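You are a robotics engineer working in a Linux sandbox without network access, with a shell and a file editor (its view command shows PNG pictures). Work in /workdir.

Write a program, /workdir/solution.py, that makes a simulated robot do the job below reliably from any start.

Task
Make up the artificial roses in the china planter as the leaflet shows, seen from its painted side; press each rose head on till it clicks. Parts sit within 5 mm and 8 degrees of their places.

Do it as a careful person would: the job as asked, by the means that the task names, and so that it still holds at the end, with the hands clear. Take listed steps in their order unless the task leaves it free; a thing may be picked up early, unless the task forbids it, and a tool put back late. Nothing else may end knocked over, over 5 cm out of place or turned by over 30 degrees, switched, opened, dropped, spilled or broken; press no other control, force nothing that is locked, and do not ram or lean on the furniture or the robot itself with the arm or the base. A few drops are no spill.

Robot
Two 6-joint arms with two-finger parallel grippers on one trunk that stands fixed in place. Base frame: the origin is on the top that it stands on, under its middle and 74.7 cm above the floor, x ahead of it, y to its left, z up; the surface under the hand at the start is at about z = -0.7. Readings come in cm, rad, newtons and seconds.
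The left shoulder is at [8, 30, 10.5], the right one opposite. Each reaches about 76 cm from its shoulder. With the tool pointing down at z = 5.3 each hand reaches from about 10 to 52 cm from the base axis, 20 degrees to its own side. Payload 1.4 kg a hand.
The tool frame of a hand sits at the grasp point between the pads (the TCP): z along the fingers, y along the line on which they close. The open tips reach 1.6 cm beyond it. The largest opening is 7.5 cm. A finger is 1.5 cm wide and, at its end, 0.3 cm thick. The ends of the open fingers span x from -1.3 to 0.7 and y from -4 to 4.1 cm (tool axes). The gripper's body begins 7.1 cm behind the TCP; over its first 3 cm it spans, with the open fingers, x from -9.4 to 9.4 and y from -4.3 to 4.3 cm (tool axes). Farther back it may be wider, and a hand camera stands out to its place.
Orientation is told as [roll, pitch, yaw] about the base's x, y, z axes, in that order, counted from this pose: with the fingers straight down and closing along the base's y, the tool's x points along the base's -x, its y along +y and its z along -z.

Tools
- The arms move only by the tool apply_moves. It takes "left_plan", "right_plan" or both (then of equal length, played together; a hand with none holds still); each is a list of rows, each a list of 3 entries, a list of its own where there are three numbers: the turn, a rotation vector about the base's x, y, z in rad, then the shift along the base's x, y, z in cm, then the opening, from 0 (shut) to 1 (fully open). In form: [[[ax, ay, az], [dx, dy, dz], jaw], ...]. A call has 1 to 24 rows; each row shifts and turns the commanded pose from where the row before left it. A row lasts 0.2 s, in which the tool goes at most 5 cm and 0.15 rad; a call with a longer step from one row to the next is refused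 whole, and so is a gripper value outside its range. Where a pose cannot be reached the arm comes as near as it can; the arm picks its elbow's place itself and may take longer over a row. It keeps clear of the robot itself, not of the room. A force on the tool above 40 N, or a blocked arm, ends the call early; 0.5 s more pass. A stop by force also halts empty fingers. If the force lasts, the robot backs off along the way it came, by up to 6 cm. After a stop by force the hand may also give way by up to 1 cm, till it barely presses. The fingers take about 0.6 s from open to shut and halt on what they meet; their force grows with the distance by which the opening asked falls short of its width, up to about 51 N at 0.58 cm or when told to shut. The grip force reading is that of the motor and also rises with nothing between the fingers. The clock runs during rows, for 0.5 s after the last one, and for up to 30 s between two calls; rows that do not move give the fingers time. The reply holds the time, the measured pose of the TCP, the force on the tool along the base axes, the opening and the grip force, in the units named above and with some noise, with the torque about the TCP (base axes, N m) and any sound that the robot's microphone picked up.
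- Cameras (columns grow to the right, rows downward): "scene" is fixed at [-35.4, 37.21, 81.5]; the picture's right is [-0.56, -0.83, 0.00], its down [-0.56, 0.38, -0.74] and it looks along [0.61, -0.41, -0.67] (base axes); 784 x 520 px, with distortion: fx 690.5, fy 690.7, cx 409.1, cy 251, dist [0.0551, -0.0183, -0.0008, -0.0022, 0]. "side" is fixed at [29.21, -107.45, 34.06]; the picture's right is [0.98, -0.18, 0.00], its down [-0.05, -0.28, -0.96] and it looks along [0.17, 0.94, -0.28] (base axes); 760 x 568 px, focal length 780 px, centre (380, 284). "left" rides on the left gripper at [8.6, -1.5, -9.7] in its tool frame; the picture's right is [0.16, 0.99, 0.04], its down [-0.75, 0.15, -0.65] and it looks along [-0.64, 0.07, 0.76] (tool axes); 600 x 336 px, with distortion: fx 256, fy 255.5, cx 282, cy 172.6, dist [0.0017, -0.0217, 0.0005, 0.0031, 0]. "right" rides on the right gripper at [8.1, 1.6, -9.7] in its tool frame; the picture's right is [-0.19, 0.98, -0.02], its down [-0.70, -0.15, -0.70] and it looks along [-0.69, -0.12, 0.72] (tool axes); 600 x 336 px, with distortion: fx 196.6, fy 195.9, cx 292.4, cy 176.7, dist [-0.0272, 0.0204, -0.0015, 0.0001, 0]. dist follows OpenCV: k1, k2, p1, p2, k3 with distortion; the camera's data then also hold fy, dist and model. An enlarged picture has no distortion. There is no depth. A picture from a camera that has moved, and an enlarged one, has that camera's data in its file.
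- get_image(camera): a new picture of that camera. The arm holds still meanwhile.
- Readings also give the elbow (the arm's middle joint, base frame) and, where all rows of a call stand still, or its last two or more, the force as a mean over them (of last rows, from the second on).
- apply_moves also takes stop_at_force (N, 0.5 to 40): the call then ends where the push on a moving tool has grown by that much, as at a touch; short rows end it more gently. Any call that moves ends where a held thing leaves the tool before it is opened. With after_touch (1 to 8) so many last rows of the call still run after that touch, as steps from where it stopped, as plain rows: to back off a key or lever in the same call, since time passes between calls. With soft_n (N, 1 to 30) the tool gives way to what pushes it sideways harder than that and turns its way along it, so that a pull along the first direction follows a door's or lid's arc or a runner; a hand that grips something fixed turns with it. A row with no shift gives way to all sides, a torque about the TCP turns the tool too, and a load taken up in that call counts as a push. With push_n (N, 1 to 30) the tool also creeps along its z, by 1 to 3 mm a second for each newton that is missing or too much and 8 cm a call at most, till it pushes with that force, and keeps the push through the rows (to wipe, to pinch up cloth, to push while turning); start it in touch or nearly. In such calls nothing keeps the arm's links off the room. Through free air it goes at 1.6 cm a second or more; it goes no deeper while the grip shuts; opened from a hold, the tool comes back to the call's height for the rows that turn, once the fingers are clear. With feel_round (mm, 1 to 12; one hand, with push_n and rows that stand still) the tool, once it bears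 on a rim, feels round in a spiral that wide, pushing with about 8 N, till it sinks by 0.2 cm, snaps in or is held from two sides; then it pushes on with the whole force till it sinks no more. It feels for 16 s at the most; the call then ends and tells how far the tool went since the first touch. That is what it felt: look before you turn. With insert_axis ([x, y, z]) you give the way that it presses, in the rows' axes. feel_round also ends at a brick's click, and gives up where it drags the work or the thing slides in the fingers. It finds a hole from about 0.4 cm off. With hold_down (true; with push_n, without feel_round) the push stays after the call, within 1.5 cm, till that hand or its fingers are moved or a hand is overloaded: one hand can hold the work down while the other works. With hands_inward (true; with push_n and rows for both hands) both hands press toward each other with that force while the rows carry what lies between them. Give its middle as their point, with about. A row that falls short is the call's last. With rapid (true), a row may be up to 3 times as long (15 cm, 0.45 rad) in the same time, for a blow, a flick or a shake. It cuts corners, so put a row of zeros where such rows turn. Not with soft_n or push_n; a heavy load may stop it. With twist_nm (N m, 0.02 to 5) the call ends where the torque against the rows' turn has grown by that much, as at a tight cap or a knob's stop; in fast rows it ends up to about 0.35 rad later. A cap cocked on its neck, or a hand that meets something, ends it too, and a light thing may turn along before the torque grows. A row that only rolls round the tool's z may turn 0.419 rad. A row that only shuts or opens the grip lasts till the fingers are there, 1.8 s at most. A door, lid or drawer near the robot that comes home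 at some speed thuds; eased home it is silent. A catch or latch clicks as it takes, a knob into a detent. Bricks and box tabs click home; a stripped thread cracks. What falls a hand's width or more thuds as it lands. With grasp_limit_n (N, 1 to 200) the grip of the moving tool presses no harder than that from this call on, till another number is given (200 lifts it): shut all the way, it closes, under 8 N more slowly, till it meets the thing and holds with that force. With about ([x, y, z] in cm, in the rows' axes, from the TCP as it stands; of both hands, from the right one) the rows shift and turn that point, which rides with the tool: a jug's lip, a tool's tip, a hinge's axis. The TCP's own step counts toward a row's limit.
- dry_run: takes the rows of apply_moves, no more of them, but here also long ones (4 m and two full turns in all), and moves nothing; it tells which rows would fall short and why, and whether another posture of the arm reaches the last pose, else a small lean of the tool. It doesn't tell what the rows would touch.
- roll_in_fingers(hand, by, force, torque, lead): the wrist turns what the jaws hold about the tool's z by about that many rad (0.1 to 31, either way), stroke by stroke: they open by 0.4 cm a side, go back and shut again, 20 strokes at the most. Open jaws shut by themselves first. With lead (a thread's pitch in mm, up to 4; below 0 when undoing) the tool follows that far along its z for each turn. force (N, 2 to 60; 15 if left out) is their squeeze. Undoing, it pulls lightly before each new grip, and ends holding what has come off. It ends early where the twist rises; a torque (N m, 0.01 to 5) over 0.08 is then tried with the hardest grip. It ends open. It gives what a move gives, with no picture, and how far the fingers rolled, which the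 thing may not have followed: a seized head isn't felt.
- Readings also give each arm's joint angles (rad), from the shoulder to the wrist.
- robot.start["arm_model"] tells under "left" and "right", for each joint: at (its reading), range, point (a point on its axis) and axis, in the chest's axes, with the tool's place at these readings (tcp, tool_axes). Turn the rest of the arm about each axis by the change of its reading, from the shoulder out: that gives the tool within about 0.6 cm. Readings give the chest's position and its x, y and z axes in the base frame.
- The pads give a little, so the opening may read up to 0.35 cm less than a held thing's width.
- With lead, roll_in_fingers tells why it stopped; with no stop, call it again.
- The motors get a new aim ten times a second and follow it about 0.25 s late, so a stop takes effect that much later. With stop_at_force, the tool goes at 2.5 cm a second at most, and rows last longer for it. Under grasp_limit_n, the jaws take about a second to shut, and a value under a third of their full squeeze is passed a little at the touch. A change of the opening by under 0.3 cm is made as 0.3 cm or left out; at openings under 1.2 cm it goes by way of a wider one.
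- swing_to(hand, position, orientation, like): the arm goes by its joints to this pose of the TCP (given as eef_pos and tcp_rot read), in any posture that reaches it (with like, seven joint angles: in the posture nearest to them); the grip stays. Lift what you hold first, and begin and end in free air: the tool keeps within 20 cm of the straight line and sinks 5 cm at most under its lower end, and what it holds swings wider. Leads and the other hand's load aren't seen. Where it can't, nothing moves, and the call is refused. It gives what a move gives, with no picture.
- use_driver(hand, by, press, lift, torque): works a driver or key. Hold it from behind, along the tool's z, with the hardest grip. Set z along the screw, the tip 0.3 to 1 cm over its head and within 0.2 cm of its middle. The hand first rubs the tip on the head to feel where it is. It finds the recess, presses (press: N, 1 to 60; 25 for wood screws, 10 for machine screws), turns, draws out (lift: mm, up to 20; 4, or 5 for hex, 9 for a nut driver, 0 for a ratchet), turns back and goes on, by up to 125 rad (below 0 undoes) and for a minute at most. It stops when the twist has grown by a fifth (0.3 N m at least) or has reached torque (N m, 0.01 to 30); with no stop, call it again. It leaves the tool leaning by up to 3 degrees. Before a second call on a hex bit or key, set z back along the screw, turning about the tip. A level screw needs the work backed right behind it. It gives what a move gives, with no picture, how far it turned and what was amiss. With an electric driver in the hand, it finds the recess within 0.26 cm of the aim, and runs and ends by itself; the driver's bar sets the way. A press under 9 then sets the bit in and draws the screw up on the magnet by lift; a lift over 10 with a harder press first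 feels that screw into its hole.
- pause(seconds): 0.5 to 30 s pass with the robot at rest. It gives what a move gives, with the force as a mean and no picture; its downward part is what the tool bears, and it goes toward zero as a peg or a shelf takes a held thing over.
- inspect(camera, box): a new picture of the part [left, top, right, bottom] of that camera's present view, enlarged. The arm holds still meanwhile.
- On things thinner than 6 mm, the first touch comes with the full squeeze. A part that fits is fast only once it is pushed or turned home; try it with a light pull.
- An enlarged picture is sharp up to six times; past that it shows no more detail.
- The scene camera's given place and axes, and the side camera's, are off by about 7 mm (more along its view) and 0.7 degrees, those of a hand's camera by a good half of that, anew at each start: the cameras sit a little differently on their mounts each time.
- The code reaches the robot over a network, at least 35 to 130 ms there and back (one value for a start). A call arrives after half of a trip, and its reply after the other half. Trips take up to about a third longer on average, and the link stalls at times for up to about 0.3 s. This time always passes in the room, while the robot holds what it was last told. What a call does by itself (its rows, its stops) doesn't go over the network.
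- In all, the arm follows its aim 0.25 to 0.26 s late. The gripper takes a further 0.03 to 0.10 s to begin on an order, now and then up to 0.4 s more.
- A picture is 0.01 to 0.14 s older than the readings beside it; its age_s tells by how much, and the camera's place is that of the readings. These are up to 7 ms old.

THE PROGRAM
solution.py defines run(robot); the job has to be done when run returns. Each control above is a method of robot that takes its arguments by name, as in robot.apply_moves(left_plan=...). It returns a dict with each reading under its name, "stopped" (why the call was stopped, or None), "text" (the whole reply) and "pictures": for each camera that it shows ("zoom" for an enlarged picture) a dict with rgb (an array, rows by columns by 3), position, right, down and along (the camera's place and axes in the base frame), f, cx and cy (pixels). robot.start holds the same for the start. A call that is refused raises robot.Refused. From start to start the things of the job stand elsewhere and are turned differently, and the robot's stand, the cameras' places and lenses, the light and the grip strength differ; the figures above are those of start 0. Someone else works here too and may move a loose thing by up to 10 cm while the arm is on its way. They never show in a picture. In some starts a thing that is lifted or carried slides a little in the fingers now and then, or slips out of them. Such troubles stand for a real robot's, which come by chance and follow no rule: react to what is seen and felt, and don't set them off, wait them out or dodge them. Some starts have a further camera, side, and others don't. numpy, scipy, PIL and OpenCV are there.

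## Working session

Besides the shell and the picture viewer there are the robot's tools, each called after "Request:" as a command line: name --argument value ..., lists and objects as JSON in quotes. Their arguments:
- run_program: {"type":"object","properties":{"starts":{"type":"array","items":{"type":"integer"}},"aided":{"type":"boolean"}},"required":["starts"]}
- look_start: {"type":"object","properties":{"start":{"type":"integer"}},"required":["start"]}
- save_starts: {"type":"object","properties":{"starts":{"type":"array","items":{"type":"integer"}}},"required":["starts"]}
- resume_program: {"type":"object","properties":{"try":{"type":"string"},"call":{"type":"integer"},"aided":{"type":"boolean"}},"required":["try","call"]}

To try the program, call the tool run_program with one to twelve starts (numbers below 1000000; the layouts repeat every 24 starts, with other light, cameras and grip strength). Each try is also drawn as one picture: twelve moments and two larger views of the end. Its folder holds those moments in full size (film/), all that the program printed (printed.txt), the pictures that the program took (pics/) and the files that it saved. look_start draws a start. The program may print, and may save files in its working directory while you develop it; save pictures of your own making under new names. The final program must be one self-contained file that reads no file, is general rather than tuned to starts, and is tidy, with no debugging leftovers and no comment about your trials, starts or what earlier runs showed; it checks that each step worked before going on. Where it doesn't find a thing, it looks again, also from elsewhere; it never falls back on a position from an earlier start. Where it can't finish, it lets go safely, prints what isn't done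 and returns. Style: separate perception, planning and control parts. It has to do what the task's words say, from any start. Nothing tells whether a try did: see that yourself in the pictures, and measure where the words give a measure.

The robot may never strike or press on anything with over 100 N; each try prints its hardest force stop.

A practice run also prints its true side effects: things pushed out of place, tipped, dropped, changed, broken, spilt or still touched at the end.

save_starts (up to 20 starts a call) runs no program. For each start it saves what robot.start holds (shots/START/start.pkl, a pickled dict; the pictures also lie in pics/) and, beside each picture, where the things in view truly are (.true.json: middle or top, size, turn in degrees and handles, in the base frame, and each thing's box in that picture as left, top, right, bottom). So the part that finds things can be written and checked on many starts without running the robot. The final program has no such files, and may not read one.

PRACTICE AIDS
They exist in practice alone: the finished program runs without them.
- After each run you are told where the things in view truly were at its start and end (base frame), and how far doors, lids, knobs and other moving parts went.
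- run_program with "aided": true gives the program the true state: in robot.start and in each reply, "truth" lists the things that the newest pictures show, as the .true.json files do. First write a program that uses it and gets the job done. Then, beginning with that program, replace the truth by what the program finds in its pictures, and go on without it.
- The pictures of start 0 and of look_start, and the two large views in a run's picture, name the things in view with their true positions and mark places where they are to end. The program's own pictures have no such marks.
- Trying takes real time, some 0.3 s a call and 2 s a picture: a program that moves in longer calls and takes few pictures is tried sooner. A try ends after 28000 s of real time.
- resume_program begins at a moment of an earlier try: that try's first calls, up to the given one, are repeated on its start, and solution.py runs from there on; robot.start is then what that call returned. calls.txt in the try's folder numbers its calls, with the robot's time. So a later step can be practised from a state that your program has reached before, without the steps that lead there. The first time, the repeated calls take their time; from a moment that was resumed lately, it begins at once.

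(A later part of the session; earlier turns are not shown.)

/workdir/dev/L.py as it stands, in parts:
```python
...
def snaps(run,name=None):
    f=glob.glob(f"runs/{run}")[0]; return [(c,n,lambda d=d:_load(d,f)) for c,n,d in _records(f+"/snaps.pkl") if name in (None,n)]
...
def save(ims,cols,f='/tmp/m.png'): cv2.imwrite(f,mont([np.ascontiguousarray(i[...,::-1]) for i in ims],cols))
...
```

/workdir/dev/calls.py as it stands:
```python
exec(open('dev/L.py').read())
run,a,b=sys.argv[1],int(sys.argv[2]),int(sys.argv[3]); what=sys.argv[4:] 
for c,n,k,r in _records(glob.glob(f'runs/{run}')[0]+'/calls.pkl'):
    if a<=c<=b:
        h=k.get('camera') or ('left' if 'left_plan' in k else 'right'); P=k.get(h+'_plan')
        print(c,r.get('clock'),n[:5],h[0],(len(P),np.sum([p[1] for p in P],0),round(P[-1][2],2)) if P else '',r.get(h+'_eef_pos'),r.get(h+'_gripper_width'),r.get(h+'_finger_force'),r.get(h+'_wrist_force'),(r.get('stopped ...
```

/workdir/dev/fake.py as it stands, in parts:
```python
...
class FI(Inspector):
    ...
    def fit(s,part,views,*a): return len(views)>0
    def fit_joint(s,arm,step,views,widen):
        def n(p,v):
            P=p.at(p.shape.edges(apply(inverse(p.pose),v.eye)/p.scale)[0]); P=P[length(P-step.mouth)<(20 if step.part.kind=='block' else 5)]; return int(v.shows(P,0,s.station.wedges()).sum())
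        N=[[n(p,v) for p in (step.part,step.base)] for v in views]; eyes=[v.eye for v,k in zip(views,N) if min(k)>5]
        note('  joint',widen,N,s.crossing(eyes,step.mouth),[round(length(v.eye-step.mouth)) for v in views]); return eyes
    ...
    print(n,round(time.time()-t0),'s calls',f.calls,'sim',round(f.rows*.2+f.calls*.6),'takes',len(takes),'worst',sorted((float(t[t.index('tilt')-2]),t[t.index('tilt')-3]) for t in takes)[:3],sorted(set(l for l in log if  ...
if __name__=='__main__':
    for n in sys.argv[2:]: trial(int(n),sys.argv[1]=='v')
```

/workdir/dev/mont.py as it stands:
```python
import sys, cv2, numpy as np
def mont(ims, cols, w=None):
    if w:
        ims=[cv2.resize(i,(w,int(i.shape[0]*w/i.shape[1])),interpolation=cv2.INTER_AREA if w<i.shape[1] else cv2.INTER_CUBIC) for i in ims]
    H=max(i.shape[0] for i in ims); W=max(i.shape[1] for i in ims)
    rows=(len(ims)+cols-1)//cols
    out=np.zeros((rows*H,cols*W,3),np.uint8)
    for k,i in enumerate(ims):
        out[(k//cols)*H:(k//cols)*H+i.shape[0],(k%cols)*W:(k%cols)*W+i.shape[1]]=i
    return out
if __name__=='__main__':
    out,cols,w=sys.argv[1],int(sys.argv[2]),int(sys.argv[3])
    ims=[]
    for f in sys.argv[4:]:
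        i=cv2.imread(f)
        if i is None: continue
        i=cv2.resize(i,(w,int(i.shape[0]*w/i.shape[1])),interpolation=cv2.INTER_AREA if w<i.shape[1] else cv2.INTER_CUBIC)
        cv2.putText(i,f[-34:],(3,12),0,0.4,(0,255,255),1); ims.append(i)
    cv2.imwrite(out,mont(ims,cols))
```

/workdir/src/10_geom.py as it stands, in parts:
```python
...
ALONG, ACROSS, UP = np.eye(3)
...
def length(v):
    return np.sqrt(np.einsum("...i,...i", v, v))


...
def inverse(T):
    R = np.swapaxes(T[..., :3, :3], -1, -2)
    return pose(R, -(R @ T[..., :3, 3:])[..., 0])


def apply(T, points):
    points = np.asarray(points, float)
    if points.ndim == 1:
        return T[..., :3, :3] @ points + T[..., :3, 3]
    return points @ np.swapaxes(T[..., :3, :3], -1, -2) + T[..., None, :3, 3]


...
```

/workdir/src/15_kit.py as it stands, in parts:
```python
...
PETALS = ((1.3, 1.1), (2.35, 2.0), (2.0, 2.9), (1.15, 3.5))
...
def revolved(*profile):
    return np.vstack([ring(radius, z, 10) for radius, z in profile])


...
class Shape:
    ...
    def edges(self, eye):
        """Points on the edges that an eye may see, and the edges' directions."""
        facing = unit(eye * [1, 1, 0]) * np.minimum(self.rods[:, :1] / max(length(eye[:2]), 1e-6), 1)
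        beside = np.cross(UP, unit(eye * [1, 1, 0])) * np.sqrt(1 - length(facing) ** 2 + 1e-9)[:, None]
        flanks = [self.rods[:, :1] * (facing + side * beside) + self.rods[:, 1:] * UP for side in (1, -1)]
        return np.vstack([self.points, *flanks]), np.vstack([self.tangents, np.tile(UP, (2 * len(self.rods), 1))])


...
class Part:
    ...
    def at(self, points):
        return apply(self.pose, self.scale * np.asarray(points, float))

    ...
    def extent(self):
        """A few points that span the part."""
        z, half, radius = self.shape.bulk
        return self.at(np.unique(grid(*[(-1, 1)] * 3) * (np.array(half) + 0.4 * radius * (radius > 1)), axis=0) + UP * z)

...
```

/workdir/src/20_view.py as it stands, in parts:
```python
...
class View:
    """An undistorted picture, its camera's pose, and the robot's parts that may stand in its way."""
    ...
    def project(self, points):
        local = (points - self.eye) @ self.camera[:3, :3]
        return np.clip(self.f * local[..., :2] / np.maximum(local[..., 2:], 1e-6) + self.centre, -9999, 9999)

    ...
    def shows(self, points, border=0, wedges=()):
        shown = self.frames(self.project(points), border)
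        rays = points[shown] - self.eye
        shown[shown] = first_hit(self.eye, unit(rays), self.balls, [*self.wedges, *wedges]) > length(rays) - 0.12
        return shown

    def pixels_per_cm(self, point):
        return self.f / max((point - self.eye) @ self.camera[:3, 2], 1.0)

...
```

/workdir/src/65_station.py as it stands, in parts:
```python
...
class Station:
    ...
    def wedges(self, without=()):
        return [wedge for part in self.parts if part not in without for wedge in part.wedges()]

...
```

```bash
cd /workdir && sed -n '/take block/,$p' runs/028_start3/notes.txt | sed 's/  */ /g' | cut -c1-200 | head -150
```

```text
[337|49|189] take block -1.1 right tilt 0.15 [0. 0. 6.21] [ 26.4 -23.31 -0.22] None
[346|49|194] place block [1.66] [0.97] 0.92 [ 26.41 -23.47 -0.29] [-0.01 0.01]
[346|49|194] confirm [ 0.14 -0.03 0.05]
[353|49|200] grip [ 0.03 -0.03 0.05] 5.51 [-0.9 -0.4 -0.7]
[357|49|202] carry -0.73 [ 0.3 0.38 1.56 1.18 -0.14 -1.4 ]
[376|50|208] joint 1 [0.89 0.83 0.89 0.92 0.94 0.61] [0.95, 0.8] rel [0.14 0.81 5.17] tilt [-0.3 -0.15] [-0.03 -0. ] twist 0.0 sd [0.06 0.04 0.03] slip [ 0.02 0.01 -0.01] cross 0.98
[385|50|214] dip [-0.09 0.02 -0.12] [-0.5 -0.6 -2.7]
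[393|50|216] block [ 0.18 0.27 -0.05] [-1.2 0.1 -2.3]
[396|50|217] block [-0.01 0.2 -0.04] [-0.4 1.2 0.8]
[399|50|218] block [-0.02 -0.02 -0.12] [ 1.2 0. -0.2]
[401|50|219] block [-0.04 -0.02 0.06] [1.5 0.6 0.2]
[403|50|220] down 0.9 [ 2.3 -0.5 0.3]
[405|50|221] down 0.6 [1.4 1.8 3.9]
[406|50|222] down 0.54 [1.4 1. 9.1]
[413|50|227] place block [1.41] [0.96 0.94] 0.9 [ 40.48 -20.6 0.85] [-0.02 -0. ]
[413|50|227] check block offset 0.13 high -0.04 twist -0.0 True
[416|53|227] take yellow rose -4.29 right tilt 0.75 [-0.33 -0.09 2.69] [ 65.5 -42.47 -0.17] [ 27.32 -18.04 -0.24]
[425|53|231] place yellow rose [1.35] [] 0.89 [ 65.43 -42.28 -0.33] [-0. -0.01]
[425|53|231] confirm [0.11 0.21 0.11]
[432|53|237] grip [-0.02 0.07 0.05] 3.82 [-3. 0.6 0.4]
[436|53|239] carry -1.21 [ 0.39 -0.46 2.75 0.14 -0.17 -0.17]
[464|54|256] place yellow rose [0.88 0.5 0.43 0.52 0.65 0.73 0.71 0.55] [] 0.75 [ 27.3 -18.1 -0.31] [0.04 0. ]
[465|55|256] take long stem -1.21 right tilt 0.88 [-0.22 0.22 15.38] [36.7 19.85 0.18] None
[469|55|259] place long stem [1.96] [0.88] 0.75 [36.47 19.7 0.25] [-0.04 -0.01]
[469|55|259] confirm [ 0.11 0.12 -0.25]
[475|55|265] grip [0.03 0.09 0.12] 0.47 [-0.7 -1.1 0.1]
[480|55|267] carry -0.34 [ 0.29 -0.22 2.12 0.38 0.12 0.1 ]
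[500|56|273] joint 1 [0.88 0.93 0.75 0. 0.96 0.95] [0.86, 0.53] rel [ 0.51 -0.19 2.79] tilt [-0.01 0.01] [-0.01 -0. ] twist 0.0 sd [0.07 0.07 0.05] slip [-0.18 -0.01 -0.36] cross 1.0
[506|56|279] joint 0 [0.84 0.88 0.97 0. ] [0.91, 0.5] rel [-0. -0.05 0.39] tilt [-0.02 -0. ] [-0.02 -0. ] twist 0.0 sd [0.04 0.14 0.1 ] slip [ 0.03 -0.01 -0.05] cross 1.0
[513|56|281] joint 0 [0.82 0.88 0.9 0.97 0. 0.95] [0.84, 0.47] rel [-0. -0.01 0.34] tilt [-0.02 0. ] [-0.02 -0. ] twist 0.0 sd [0.04 0.04 0.05] slip [ 0.07 -0. -0.01] cross 1.0
[517|56|284] sink -0.15 -0.17 0.03 [0.9 0.9 0.4]
[518|56|285] sink 0.2 0.2 0.02 [1.3 0.7 1.8]
[519|56|286] sink 0.6 0.55 0.05 [ 1.5 -0.4 1.3]
[521|56|287] sink 1.5 1.53 0.08 [1.2 1.3 1.1]
[522|56|288] sink 2.4 2.38 0.03 [1.3 1. 0.7]
[524|56|289] sink 3.3 3.25 0.11 [1.7 0.4 0.3]
[525|56|290] sink 4.2 4.17 0.05 [1.4 0.4 1. ]
[527|56|291] sink 5.1 5.12 0.05 [2.6 0.3 1.3]
[529|56|292] sink 6.0 5.95 0.08 [0.5 0.4 1.2]
[532|56|294] sink 6.49 6.44 0.03 [ 0. -0.4 -0.4]
[533|56|296] joint 0 [0.9 0.91 0.93 0.79] [0.83, 1.0] rel [ 0.04 0.06 -6.45] tilt [-0.01 -0. ] [-0.01 -0. ] twist 0.0 sd [0.12 0.07 0.15] slip [ 0.01 -0.01 -0.01] cross 0.5
[538|56|301] place long stem [1.84] [0.91 0.88] 0.77 [ 40.54 -20.54 0.7 ] [-0.03 -0.02]
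[538|56|301] check long stem offset 0.28 high -0.32 twist 0.0 True
[539|57|301] take medium stem -1.4 left tilt 1.01 [ 0.29 0.17 14.04] [39.62 6.82 0.38] None
[545|58|305] place medium stem [1.86] [0.86] 0.76 [39.31 7.1 0.39] [-0.01 -0. ]
[545|58|305] confirm [ 0.22 -0.03 -0.37]
[550|58|310] grip [ 0.06 -0. -0.02] 0.44 [-1.4 0.6 -0.2]
[555|58|312] carry -0.41 [-0.94 0.46 1.47 0.2 -0.03 -0.02]
[570|58|318] joint 1 [0.88 0.89 0.93 0. 0.92 0.93] [0.87, 1.0] rel [0.32 1.03 3.02] tilt [-0.04 -0.01] [-0.02 -0. ] twist 0.0 sd [0.08 0.05 0.04] slip [-0.21 0.2 0.04] cross 1.0
[577|58|325] joint 0 [0.88 0.94 0. 0.93] [0.93, 1.0] rel [-0.09 -0.03 0.45] tilt [-0.01 -0.02] [-0.02 -0. ] twist 0.0 sd [0.14 0.06 0.08] slip [-0.01 -0.02 0. ] cross 0.47
[584|58|327] joint 0 [0.88 0.94 0.92 0. 0.93 0.93] [0.91, 1.0] rel [-0.09 -0.03 0.46] tilt [-0.01 -0.02] [-0.02 -0. ] twist 0.0 sd [0.06 0.04 0.04] slip [ 0. -0.02 0.01] cross 1.0
[586|58|329] sink -0.15 -0.26 0.01 [ 0.2 -1.2 0.5]
[590|58|333] sink 0.2 0.28 0.14 [ 0.2 -0.1 -1. ]
[592|58|335] sink 0.6 0.52 0.02 [ 1. -1.9 0.9]
[596|58|338] sink 1.5 1.76 0.13 [ 0. 0.8 -1.2]
[599|58|340] sink 2.4 2.54 0.11 [-0.7 0.1 -0.7]
[601|58|341] sink 3.3 3.27 0.04 [ 1.7 -2.1 0.4]
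[603|58|342] sink 4.2 4.23 0.13 [ 1.9 -3.3 0.2]
[605|58|343] sink 5.1 4.99 0.07 [ 2.7 -3.1 2.6]
[607|58|344] sink 6.0 5.83 0.06 [ 1.2 -3.6 0.8]
[612|58|346] sink 6.49 6.47 0.03 [ 1.5 -0.6 0.5]
[613|59|348] joint 0 [0.87 0.73 0.89 0.93] [0.86, 1.0] rel [ 0.07 0.09 -6.42] tilt [ 0. -0.02] [-0.01 -0. ] twist 0.0 sd [0.04 0.05 0.07] slip [-0. -0.02 -0.03] cross 1.0
[619|59|353] place medium stem [1.63] [0.84 0.86] 0.81 [ 39.71 -15.48 0.87] [-0. 0.]
[619|59|353] check medium stem offset 0.1 high 0.01 twist 0.0 True
[620|59|353] take medium stem -1.33 right tilt 0.75 [-0.14 0.24 14.12] [40.47 2.43 0.36] None
[630|60|357] place medium stem [1.91] [0.88] 0.7 [40.15 2.15 0.41] [-0. 0.]
[630|60|357] confirm [ 0.26 0.02 -0.32]
[636|60|362] grip [-0.03 -0.02 0.04] 0.44 [-0.4 -0.4 1.2]
[640|60|364] carry -0.6 [ 0.02 -0.11 1.99 0.54 -0.26 -0.28]
[657|60|370] joint 1 [0.9 0.92 0.91 0. 0.91 0.94] [0.62, 1.0] rel [-0.14 -0.32 2.23] tilt [-0.01 0.01] [-0.01 -0. ] twist 0.0 sd [0.09 0.07 0.05] slip [ 0.01 -0.21 -0.04] cross 0.92
[662|60|375] joint 0 [0.91 0.9 0.95 0. ] [0.61, 1.0] rel [0.01 0.1 0.42] tilt [ 0. -0.] [-0.01 -0. ] twist 0.0 sd [0.09 0.11 0.09] slip [-0.03 0.05 0.01] cross 0.91
[666|60|377] joint 0 [0.86 0.9 0.91 0.95 0. 0.9 ] [0.67, 1.0] rel [-0.02 0.15 0.37] tilt [ 0. -0.01] [-0.01 -0. ] twist 0.0 sd [0.06 0.05 0.06] slip [0. 0.08 0.03] cross 0.91
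[669|60|380] joint 0 [0.92 0.9 0.88 0. ] [0.7, 1.0] rel [-0.02 0.09 0.37] tilt [ 0. -0.01] [-0.01 -0. ] twist 0.0 sd [0.13 0.06 0.08] slip [-0.01 0.04 0.01] cross 0.6
[673|60|382] joint 0 [0.91 0.9 0.94 0.9 0. 0.95] [0.69, 1.0] rel [-0.01 0.08 0.38] tilt [ 0.01 -0.01] [-0.01 -0. ] twist 0.0 sd [0.08 0.06 0.06] slip [-0. 0.04 0.02] cross 0.84
[677|60|386] sink -0.15 -0.08 0.06 [ 1.8 -0.8 0.6]
[680|60|389] sink 0.2 0.12 0.06 [-0.4 -0.2 0.3]
[681|60|390] sink 0.6 0.64 0.03 [ 1.7 -0.5 0.9]
[682|60|391] sink 1.5 1.53 0.07 [1.4 0. 1.6]
[684|60|392] sink 2.4 2.4 0.13 [ 2. -0.8 0.4]
[685|60|393] sink 3.3 3.3 0.11 [ 1.8 -0.5 0.9]
[686|60|394] sink 4.2 4.25 0.06 [ 2.3 -0.4 -0.3]
[688|61|395] sink 5.1 5.18 0.12 [ 1.1 -1.1 1.4]
[689|61|396] sink 6.0 5.94 0.07 [ 2.8 -0.9 0.2]
[690|61|397] sink 6.49 6.53 0.12 [ 1.5 -0.9 -0.1]
[691|61|399] joint 0 [0.75 0.9 0.95 0.88] [0.85, 1.0] rel [-0.07 0.01 -6.67] tilt [ 0.01 -0.01] [-0.01 -0. ] twist 0.0 sd [0.06 0.05 0.06] slip [0.08 0. 0.04] cross 0.84
[697|61|404] place medium stem [1.64] [0.84 0.86] 0.81 [ 41.04 -26.01 0.8 ] [-0. 0.]
[697|61|404] check medium stem offset 0.13 high -0.06 twist 0.0 True
[698|62|404] take short stem -1.03 left tilt 0.75 [0.24 0.14 8.93] [37.63 15.58 0.31] None
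[705|62|408] place short stem [1.87] [0.89] 0.8 [37.79 15.51 0.42] [-0.01 -0. ]
[705|62|408] confirm [-0.19 0.08 0.03]
[712|62|414] grip [ 0.06 -0.02 -0.03] 0.65 [-0.9 0.3 1. ]
[716|62|416] carry -0.51 [-0.88 0.49 1.49 0.42 0.03 0.02]
[725|62|420] joint 1 [0.89 0.91 0.96 0.93] [0.79, 0.97] rel [-0.06 0.5 2.86] tilt [-0.02 -0. ] [-0.01 -0. ] twist 0.0 sd [0.08 0.05 0.05] slip [-0.12 -0. -0.09] cross 0.94
[732|62|427] joint 0 [0.89 0.88 0.9 0.85] [0.87, 1.0] rel [-0. 0.01 0.41] tilt [-0.01 -0. ] [-0.01 0. ] twist 0.0 sd [0.05 0.04 0.06] slip [-0. 0.01 -0. ] cross 0.93
[734|62|428] sink -0.15 -0.21 0.04 [-1. 0.6 -0.5]
[735|62|429] sink 0.2 0.18 0.01 [-1. 0.2 0.3]
[737|62|431] sink 0.6 0.63 0.04 [ 0.1 -1.2 0.7]
[739|62|433] sink 1.5 1.5 0.03 [ 1.4 -0.9 0.5]
[741|62|434] sink 2.4 2.34 0.04 [ 0.5 -0.3 1.7]
[742|62|435] sink 3.3 3.3 0.08 [ 1.1 -0.9 0.7]
[744|62|436] sink 4.2 4.13 0.05 [-0.1 -0.1 0.3]
[745|62|437] sink 5.1 5.02 0.06 [-0.4 -0.7 1.5]
[747|62|438] sink 6.0 5.9 0.02 [ 1.2 -0.2 1.4]
[748|62|439] sink 6.49 6.54 0.1 [-0.6 1.7 -0.3]
[749|62|441] joint 0 [0.44 0. 0.92 0.82] [1.0, 1.0] rel [-0.02 0.06 -6.53] tilt [ 0. -0.01] [-0.01 0. ] twist 0.0 sd [0.11 0.11 0.14] slip [-0. -0. 0.] cross 0.93
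[754|63|446] place short stem [1.54] [0.93 0.85] 0.88 [ 38.96 -10.17 0.85] [-0. 0.]
[754|63|446] check short stem offset 0.05 high 0.03 twist 0.0 True
[755|63|446] take short stem -0.88 right tilt 0.62 [-0.12 0.2 10.26] [38.63 11.26 0.31] None
[762|63|450] place short stem [1.93] [0.89] 0.81 [38.69 11.3 0.28] [-0. 0.]
[762|63|450] confirm [-0.03 -0. 0.07]
[767|63|455] grip [-0.05 0.02 0.09] 0.65 [1.9 2.1 0.7]
[770|63|457] carry -0.68 [-0.13 0.05 1.94 0.61 -0.29 -0.44]
[782|64|461] joint 1 [0.93 0.93 0.77 0.89] [0.79, 1.0] rel [-0.4 -0.1 2.24] tilt [0.03 0.01] [-0.01 0. ] twist 0.0 sd [0.06 0.09 0.07] slip [ 0.11 0.02 -0.18] cross 1.0
[786|64|466] joint 0 [0.94 0.91 0.9 0.82] [0.75, 1.0] rel [ 0.03 -0. 0.43] tilt [-0. 0.] [-0.01 -0. ] twist 0.0 sd [0.04 0.05 0.06] slip [ 0.02 -0. 0.01] cross 1.0
[787|64|467] sink -0.15 -0.16 0.01 [ 1.5 -0.7 1.2]
[791|64|471] sink 0.2 0.3 0.05 [ 1.7 -1.2 0.7]
[795|64|474] sink 0.6 0.59 0.06 [0.7 0.1 0.4]
[796|64|475] sink 1.5 1.54 0.03 [ 2. -0.8 1.1]
[797|64|476] sink 2.4 2.36 0.08 [ 2.4 -0.8 1.3]
[799|64|477] sink 3.3 3.33 0.04 [ 2.6 -1.1 0.9]
[800|64|478] sink 4.2 4.19 0.03 [ 0.9 0.1 -1.2]
[801|64|479] sink 5.1 5.11 0.03 [1.2 0.6 0.9]
[802|64|480] sink 6.0 6.08 0.01 [0.7 0. 0.1]
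[803|64|481] sink 6.49 6.43 0.02 [ 0.6 -1.1 0.4]
[804|64|483] joint 0 [0.83 0.73 0.89 0.85] [0.98, 1.0] rel [ 0.08 -0. -6.44] tilt [-0.01 0. ] [-0.01 -0. ] twist 0.0 sd [0.05 0.05 0.15] slip [-0.02 -0.01 0.01] cross 1.0
[809|64|488] place short stem [1.49] [0.86 0.86] 0.86 [ 41.88 -31.35 0.82] [-0.01 0. ]
[809|64|488] check short stem offset 0.06 high -0.05 twist 0.0 True
[809|65|488] take leaf -1.55 right tilt 0.4 [-0.35 0. 2.18] [18.6 -6.26 -0.3 ] None
[816|65|492] place leaf [1.7] [0.8] 0.91 [18.89 -6.2 -0.55] [ 0.01 -0.01]
[816|65|492] confirm [-0.18 0.01 0.35]
[822|65|497] grip [ 0.04 -0.09 0.02] 0.96 [-1.4 -0.7 -0.2]
[826|65|499] carry -1.28 [0.41 0.24 1.56 0.99 0.11 0.25]
[839|65|504] joint 1 [0.44 0.65 0.9 0.89] [0.32, 0.82] rel [0.24 0.05 2.86] tilt [-0.05 -0.03] [-0. -0.] twist -0.02 sd [0.09 0.12 0.04] slip [-0.29 0.1 0.08] cross 0.94
[844|65|508] joint 0 [0.57 0.55 0.87 0. ] [0.41, 0.75] rel [-0.06 0. 0.41] tilt [0.01 0.01] [-0. -0.] twist -0.01 sd [0.07 0.14 0.04] slip [ 0.03 0.02 -0.02] cross 0.94
[851|65|510] joint 0 [0.59 0.57 0.6 0.87 0. 0.86] [0.44, 0.7] rel [-0.09 -0.07 0.41] tilt [0. 0.01] [-0. -0.] twist 0.01 sd [0.05 0.05 0.03] slip [ 0.05 -0.06 -0.06] cross 0.99
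[855|65|514] sink -0.15 -0.14 0.05 [-2.5 -2.3 -2.1]
[863|65|518] sink 0.2 -0.04 0.12 [1.9 0.6 4.9]
[870|65|522] sink 0.6 -0.06 0.24 [-2.7 -1.3 2. ]
[870|65|522] TROUBLE the leaf did not go onto the medium stem
[873|65|523] carry -1.21 [0.41 0.27 1.52 1.04 0.12 0.25]
[889|66|528] joint 1 [0.53 0.62 0.9 0.83] [0.48, 0.87] rel [0.02 0.25 2.58] tilt [ 0.08 -0.07] [-0.01 0. ] twist 0.01 sd [0.08 0.1 0.05] slip [ 0.11 0.25 -0.04] cross 0.98
[898|66|534] joint 0 [0.69 0.49 0.88 0.75] [0.35, 0.8] rel [-0.05 -0.08 0.46] tilt [-0.01 -0. ] [-0.01 -0. ] twist -0.02 sd [0.05 0.08 0.04] slip [ 0.02 -0.03 -0.01] cross 0.99
[900|66|536] sink -0.15 -0.03 0.04 [-3.3 -1.2 -2.5]
[907|66|540] sink 0.2 -0.02 0.09 [2. 1.9 4.6]
[915|66|544] sink 0.6 0.02 0.41 [ 0.8 -0.1 6.2]
[915|66|544] TROUBLE the leaf did not go onto the medium stem
[930|66|550] place planter [1.89] [0.82 0.91] 0.78 [ 40.55 -21.09 -0.43] [-0.02 -0.01]
[930|66|550] carry -0.61 [0.44 0.2 1.63 0.93 0.22 0.23]
[949|66|557] joint 1 [0.55 0.74 0.78 0.87] [0.33, 0.78] rel [ 0.24 -0.47 2.27] tilt [-0.01 -0.06] [-0.01 -0. ] twist 0.02 sd [0.07 0.09 0.03] slip [-0.08 0.07 0.12] cross 0.98
[956|67|563] joint 0 [0.67 0.67 0.86 0.79] [0.35, 0.8] rel [-0.03 -0.08 0.54] tilt [0.02 0.01] [-0.01 -0. ] twist 0.0 sd [0.06 0.07 0.04] slip [-0. -0.05 -0.09] cross 0.99
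```

```bash
cd /workdir && cat > dev/n.sh <<'EOF'
#!/bin/sh
# n.sh run from to : notes between call numbers
awk -F'[]|[]' -v a=$2 -v b=$3 '$4>=a && $4<=b' /workdir/runs/$1/notes.txt | sed 's/^\[[0-9]*|[0-9]*|\([0-9]*\)\]/\1/; s/  */ /g; s/\[ /[/g; s/ \]/]/g; s/\([[ -]\)0\.\([0-9]\)/\1.\2/g' | cut -c1-${4:-190}
EOF
chmod +x dev/n.sh; dev/n.sh 028_start3 564 1200 | grep -v "confirm\|place\|carry\|sink [2-5]\.[1-4] " | sed 's/ sd .*slip/ slip/; s/ cross.*//' | head -120
```

```text
565 sink -.15 -.16 .06 [1.7 .2 2.3]
569 sink .2 -.0 .19 [1.9 .9 4.]
573 sink .6 .02 .32 [2.1 1.4 6.7]
573 TROUBLE the leaf did not go onto the medium stem
580 joint 1 [.68 .73 .91 .86] [.46, .8] rel [.25 -.04 2.63] tilt [-.07 .08] [-0. -0.] twist -.05 slip [.08 -.13 -.1]
588 joint 0 [.78 .61 .86 0.] [.42, .83] rel [.01 -0. .36] tilt [.02 .01] [-.01 -0.] twist -.0 slip [.02 -.01 .04]
590 joint 0 [.78 .62 .54 .86 0. .84] [.41, .69] rel [.02 .02 .35] tilt [.02 .01] [-0. -0.] twist -.0 slip [-.01 -.03 .04]
594 sink -.15 -.02 .05 [.4 1.6 .2]
598 sink .2 -.01 .09 [1.5 .2 2.1]
602 sink .6 .04 .33 [1.6 .2 5.7]
602 TROUBLE the leaf did not go onto the medium stem
622 take leaf -.86 right tilt .5 [-.43 0. 2.14] [25.42 9.23 .76] None
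630 grip [.01 .08 -.03] .96 [-.6 -1.1 .3]
636 joint 1 [.64 .69 .9 .89] [.4, .91] rel [-.61 .58 2.41] tilt [.03 .08] [-0. 0.] twist -.14 slip [.05 -.02 -.04]
643 joint 0 [.86 .61 .92 0.] [.49, .95] rel [-.04 .03 .35] tilt [0. .01] [-0. 0.] twist -.01 slip [.01 -0. -0.]
645 joint 0 [.8 .61 .78 .89 0. .91] [.35, .5] rel [-.01 -.04 .31] tilt [0. .01] [-0. 0.] twist -.01 slip [.03 -.01 -.01]
646 sink -.15 -.04 .03 [2.5 .2 2.]
649 sink .2 .19 .06 [.1 .2 -1.6]
650 sink .6 .51 .01 [.6 1.2 .4]
651 sink 1.5 1.53 .12 [1.8 0. 1.2]
656 sink 5.62 5.58 .04 [3.1 1.6 1.8]
658 joint 0 [.67 .62 .76 .56] [.88, .84] rel [-.04 .03 -5.65] tilt [.02 .01] [0. 0.] twist -.01 slip [.11 .05 -.05]
663 check leaf offset .03 high -.24 twist .07 True
663 take leaf -1.63 right tilt .6 [-.47 -.2 2.09] [21.28 25.35 -.24] None
675 grip [.03 -.06 .01] .88 [-.6 -.5 .9]
683 joint 1 [.58 .64 .84 .89] [.39, .91] rel [-.18 .15 1.79] tilt [.04 -.02] [-.01 -0.] twist .01 slip [.25 .17 .37]
688 joint 0 [.74 .62 .86 .88] [.36, .9] rel [.04 -.03 .41] tilt [.01 -.01] [-.01 0.] twist -.0 slip [.01 -.01 -.02]
689 sink -.15 -.1 .04 [2.2 -.8 1.7]
693 sink .2 -.04 .17 [-.7 -.7 -.5]
697 sink .6 .03 .45 [-1.4 -1.5 .4]
697 TROUBLE the leaf did not go onto the medium stem
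706 joint 1 [.56 .64 .87 .74] [.4, .79] rel [-.27 -.13 2.67] tilt [-.05 .01] [.01 -0.] twist .0 slip [-.08 -.03 -.01]
711 joint 0 [.64 .65 .71 .86] [.54, .8] rel [-.09 .01 .37] tilt [.03 -.02] [.01 -0.] twist -.02 slip [.02 .03 -.03]
712 sink -.15 -.09 .04 [-1.2 .2 1.]
716 sink .2 -.03 .2 [2.3 -.8 4.1]
720 sink .6 -.0 .43 [-.1 .4 5.3]
720 TROUBLE the leaf did not go onto the medium stem
731 joint 1 [.69 .79 .81 .81] [.38, .79] rel [.8 .03 2.68] tilt [.01 .03] [.02 .01] twist -.0 slip [.02 .02 0.]
740 joint 0 [.91 .7 .78 .83] [.51, .73] rel [.02 .05 .4] tilt [.04 -.01] [.02 .01] twist -.0 slip [.03 0. -.01]
742 sink -.15 -.13 .06 [-1.6 -.6 -.8]
746 sink .2 .01 .12 [1.3 -.7 2.]
750 sink .6 .01 .29 [1.5 -.1 6.]
750 TROUBLE the leaf did not go onto the medium stem
757 joint 1 [.71 .76 .84 .73] [.38, .8] rel [-.01 -.14 2.56] tilt [.01 .02] [.02 .01] twist .01 slip [-.01 -.07 .05]
764 joint 0 [.7 .64 .77 .88] [.43, .83] rel [.03 -0. .49] tilt [.02 -0.] [.02 .01] twist -.01 slip [.01 .02 -.02]
766 sink -.15 -.14 .04 [.7 0. .9]
770 sink .2 -.01 .26 [2. 0. 3.4]
774 sink .6 .02 .29 [1.1 0. 5.]
774 TROUBLE the leaf did not go onto the medium stem
795 take leaf -3.49 right tilt .4 [.34 .07 2.18] [49.35 -10.24 -.28] [25.79 -28.63 -.24]
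805 grip [-.03 -.05 -.11] .96 [.7 .4 .1]
821 take leaf -1.6 right tilt .6 [-.47 -.2 2.09] [25.77 6.32 .74] None
832 grip [-.05 -.03 .02] .91 [-.4 -.7 .5]
840 joint 1 [.64 .64 .81 .85] [.36, .65] rel [-.76 -.44 2.97] tilt [.08 .06] [-0. 0.] twist .0 slip [.1 .1 -.2]
845 joint 0 [.75 .65 .83 .81] [.56, .9] rel [.02 .07 .44] tilt [0. -.01] [-0. -0.] twist -.02 slip [0. .04 .02]
847 sink -.15 -.16 .03 [1.3 -.4 .9]
851 sink .2 .04 .1 [-.1 .1 .9]
855 sink .6 .09 .47 [1.3 -.3 4.4]
855 TROUBLE the leaf did not go onto the medium stem
864 joint 1 [.64 .56 .79 .85] [.38, .84] rel [-.21 .02 2.57] tilt [-0. -.02] [.01 -.01] twist .04 slip [-.07 .01 .06]
871 joint 0 [.7 .59 .79 .76] [.27, .56] rel [.24 -.06 .08] tilt [.01 .01] [.01 -0.] twist -.01 slip [.04 -.04 .13]
877 joint 0 [.7 .59 .52 .66] [.31, .65] rel [.02 -.08 .56] tilt [0. .02] [0. -0.] twist -.01 slip [-.03 -.03 -.08]
878 sink -.15 -.04 .03 [1.1 -.1 .9]
880 sink .2 .25 .03 [-2.2 0. -1.3]
882 sink .6 .68 .02 [1.8 -.2 1.9]
883 sink 1.5 1.51 .1 [2.2 -.8 1.]
888 sink 5.62 5.77 .1 [2.1 -.2 -.5]
890 joint 0 [.62 .74 0. .83] [.7, .92] rel [-.13 -.01 -5.76] tilt [.02 .01] [0. -0.] twist -.02 slip [.01 .02 -.02]
895 check leaf offset .05 high -.25 twist -.05 True
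895 take leaf -.86 right tilt .5 [.42 .09 2.14] [25.95 -28.75 -.34] None
906 grip [.05 -0. 0.] .96 [-.9 .8 -.1]
912 joint 1 [.71 .83 .83 .83] [.35, .82] rel [-1.06 -1.02 2.38] tilt [-0. .01] [-.01 -.01] twist -.07 slip [.09 -.03 -.18]
918 joint 0 [.81 .71 .83 .77] [.43, .98] rel [.03 .03 .56] tilt [0. -.02] [-0. -.01] twist -.01 slip [-.01 .01 -.01]
919 sink -.15 -.21 .05 [2. .9 1.5]
923 sink .2 .14 .13 [1.7 .6 1.2]
926 sink .6 .59 .03 [-1.1 -1.1 -.9]
927 sink 1.5 1.56 .07 [3.5 .8 1.9]
932 sink 5.62 5.65 .04 [2.8 .5 1.5]
934 joint 0 [.5 .59 0. .73] [.64, .93] rel [.07 .02 -5.59] tilt [.01 -.02] [-.01 -0.] twist -.01 slip [-.09 -.05 -.02]
939 check leaf offset .17 high -.25 twist .03 True
939 take blue rose -1.33 right tilt .6 [-.2 -.2 2.73] [47.91 -39.94 .93] None
948 grip [-0. -.03 .03] 3.85 [-1. 1.1 .3]
955 joint 1 [.54 .92 .83 .78] [.79, .84] rel [.53 -0. 3.14] tilt [-.05 .01] [-0. 0.] twist .0 slip [.04 -.03 .01]
960 joint 0 [.62 .88 .81 .92] [.97, .79] rel [-.11 .1 .49] tilt [.02 .01] [0. .01] twist .0 slip [-.01 .08 -.01]
963 joint 0 [.69 .88 .83 .92] [.93, .8] rel [-.03 -.03 .5] tilt [.03 0.] [0. .01] twist .0 slip [.02 .01 -.02]
965 sink -.15 -.11 .05 [1.5 .3 1.5]
966 sink .2 .08 .05 [.8 -.4 .7]
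967 sink .65 .73 .06 [1.9 0. .5]
968 press 4.0 .9 .15 [.6 -.6 3.3] 
969 !! apply_moves None snap
969 press 7.5 1.14 .23 [1. -.2 4.9] snap
976 check blue rose offset .25 high -.03 twist .0 True
976 take white rose -1.06 right tilt .6 [-.24 .14 2.73] [26.9 -53.12 -.34] None
985 grip [.05 .02 -.05] 3.77 [.5 -.4 1.]
992 joint 1 [.57 .85 .81 .81] [.79, .95] rel [-.22 -.32 2.58] tilt [-.05 -.01] [-.01 -0.] twist .0 slip [.09 .15 -.15]
997 joint 0 [.89 .83 .81 .85] [.91, .73] rel [.01 -.11 .43] tilt [.01 .01] [-.01 -0.] twist .0 slip [0. -.05 -.03]
1001 sink -.15 -.06 .14 [-.2 -.3 -1.2]
1003 sink .2 .18 .04 [-.7 -.5 0.]
1005 sink .65 .68 .02 [-.3 -.1 .2]
1006 press 4.0 .81 .09 [-.1 .3 2.9] 
1007 press 7.5 1.03 .1 [1.7 .4 5.9] 
1008 !! apply_moves None snap
1008 press 11.0 1.2 .17 [1.5 .2 9.] snap
1015 check white rose offset .37 high .0 twist .0 True
1015 take pink rose -1.1 right tilt .6 [-.14 .24 2.73] [22.61 -41.54 .08] None
1026 grip [-.01 -.02 .09] 3.85 [-.2 -.3 -.2]
1032 joint 1 [.67 .82 .76 .88] [.87, .85] rel [.08 .52 2.41] tilt [.06 .05] [-0. 0.] twist .0 slip [.08 -.01 .22]
1039 joint 0 [.68 .83 .83 .76] [.92, .93] rel [.05 -.29 .39] tilt [-0. 0.] [-0. -0.] twist .0 slip [-.01 -.15 .01]
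1042 joint 0 [.64 .79 .83 .74] [.95, .78] rel [-.02 -.04 .38] tilt [-.01 0.] [-0. -.01] twist .0 slip [-.02 -.01 .01]
1043 sink -.15 -.23 .01 [1.8 .8 .7]
1047 sink .2 .22 .04 [-.9 -.5 -.8]
1049 sink .65 .66 .05 [2.3 1.4 .9]
1050 press 4.0 .95 .35 [-.4 -.4 1.8] 
1051 !! apply_moves None snap
1051 press 7.5 1.17 .18 [.2 .7 8.5] snap
1058 check pink rose offset .09 high -.01 twist .0 True
1058 take yellow rose -1.17 right tilt .6 [-.27 .07 2.73] [27.3 -18.1 -.31] None
1067 grip [-.01 -.02 -.09] 3.85 [.8 -.1 .1]
1073 joint 1 [.61 .78 .77 .81] [.81, .93] rel [-.37 -.13 2.45] tilt [.02 .02] [.01 0.] twist .0 slip [-.12 -.12 .03]
1079 joint 0 [.71 .83 .86 .85] [.95, .92] rel [-.05 .17 .36] tilt [0. -0.] [0. 0.] twist .0 slip [-0. .11 -.01]
```

```bash
cd /workdir && cat > dev/show.py <<'EOF'
exec(open('dev/L.py').read())
def crop(v,P,r,size=330):
    c=v.project(P[None])[0]; k=size/(2*r*v.pixels_per_cm(P)); M=np.array([[k,0,size/2-k*c[0]],[0,k,size/2-k*c[1]]])
    w=View(dict(rgb=cv2.warpAffine(v.rgb,M,(size,size),flags=cv2.INTER_CUBIC),f=v.f*k,cx=k*v.centre[0]+M[0,2]+.5,cy=k*v.centre[1]+M[1,2]+.5),v.camera,v.hand,v.balls,v.wedges)
    w.rgb=np.uint8(255*(w.rgb/255.)**.7); return w
def show(run,calls,r=None,size=330):
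    ims=[]
    for c,n,get in snaps(run):
        if c not in calls or n not in('fit','fit_joint'): continue
        a=get(); I=a[0]; getattr(I,n)(*a[1:])
        parts,views,P=([a[1]],a[2],a[1].middle) if n=='fit' else ([a[2].part,a[2].base],a[3],a[2].part.foot+.5*UP)
        for v in views:
            w=crop(v,P,r or (2.2 if n!='fit' else length(parts[0].extent()-P).max()+2.5),size); im=w.rgb.copy()
            for p,col in zip(parts,((255,0,255),(255,255,0))):
                Q=p.at(p.shape.edges(apply(inverse(p.pose),w.eye)/p.scale)[0]); Q=Q[w.shows(Q,0,I.station.wedges())]
                for u in w.project(Q): cv2.circle(im,tuple(int(k) for k in np.round(u*8)),8,col,-1,cv2.LINE_AA,3)
                if p.kind=='rose': cv2.polylines(im,[cv2.convexHull(w.project(p.at(revolved(*PETALS))).astype(np.int32))],True,col,1)
            im=np.ascontiguousarray(im[::-1,::-1]) if w.camera[2,1]>0 else im
            cv2.putText(im,f'{c}{v.hand[0]}',(3,14),0,.5,(255,255,255),1); ims.append(im)
    return ims
if __name__=='__main__':
    ims=[]; r=float(os.environ.get('R',0)); size=int(os.environ.get('S',330))
    for arg in sys.argv[1:]:
        run,cs=arg.split(':'); ims+=show(run,[int(c) for c in cs.split(',')],r,size)
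    save(ims,min(1320//size,len(ims)))
EOF
python3 dev/show.py 028_start3:510,534,563 > /dev/null; python3 dev/calls.py 028_start3 510 522 leaf | cut -c1-200 | awk 'NR%4==1'
```

```text
510 None inspe l  None None None None   [([40.0, -15.6, 18.0], -80.0, 3), ([21.5, 25.2, 0.4], -69.0, 0), ([49.7, -10.3, 0.4], -153.0, 0), ([67.2, -12.9, 13.4], -80.0, 0)]
514 793.5 apply r (1, array([ 0.07,  0.02, -0.07]), 0.0) [39.77, -15.77, 18.56] 0.96 21.0 [-2.5, -2.3, -2.1]   [([40.0, -15.5, 17.7], -80.0, 3), ([21.5, 25.2, 0.4], -69.0, 0), ([49.7, -10.3, 0.4], -15
518 796.8 apply r (1, array([-0.06, -0.03, -0.03]), 0.0) [39.97, -15.83, 18.47] 0.96 21.3 [1.9, 0.6, 4.9]   [([40.2, -15.5, 17.6], -79.0, 3), ([21.5, 25.2, 0.4], -69.0, 0), ([49.7, -10.3, 0.4], -153.0
522 800.2 apply r (2, array([0.03, 0.32, 0.55]), 0.0) [39.98, -15.7, 18.41] 0.96 21.3 [-2.7, -1.3, 2.0]   [([40.3, -15.4, 17.6], -79.0, 2), ([21.5, 25.2, 0.4], -69.0, 0), ([49.7, -10.3, 0.4], -153.0, [ WARN:0@0.601] global loadsave.cpp:275 findDecoder imread_('runs/028_start3/pics/507_zoom.png'): can't open/read file: check file path/integrity
[ WARN:0@0.608] global loadsave.cpp:275 findDecoder imread_('runs/028_start3/pics/510_zoom.png'): can't open/read file: check file path/integrity
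[ WARN:0@0.716] global loadsave.cpp:275 findDecoder imread_('runs/028_start3/pics/533_zoom.png'): can't open/read file: check file path/integrity
[ WARN:0@0.798] global loadsave.cpp:275 findDecoder imread_('runs/028_start3/pics/562_zoom.png'): can't open/read file: check file path/integrity
[ WARN:0@0.798] global loadsave.cpp:275 findDecoder imread_('runs/028_start3/pics/563_zoom.png'): can't open/read file: check file path/integrity
```

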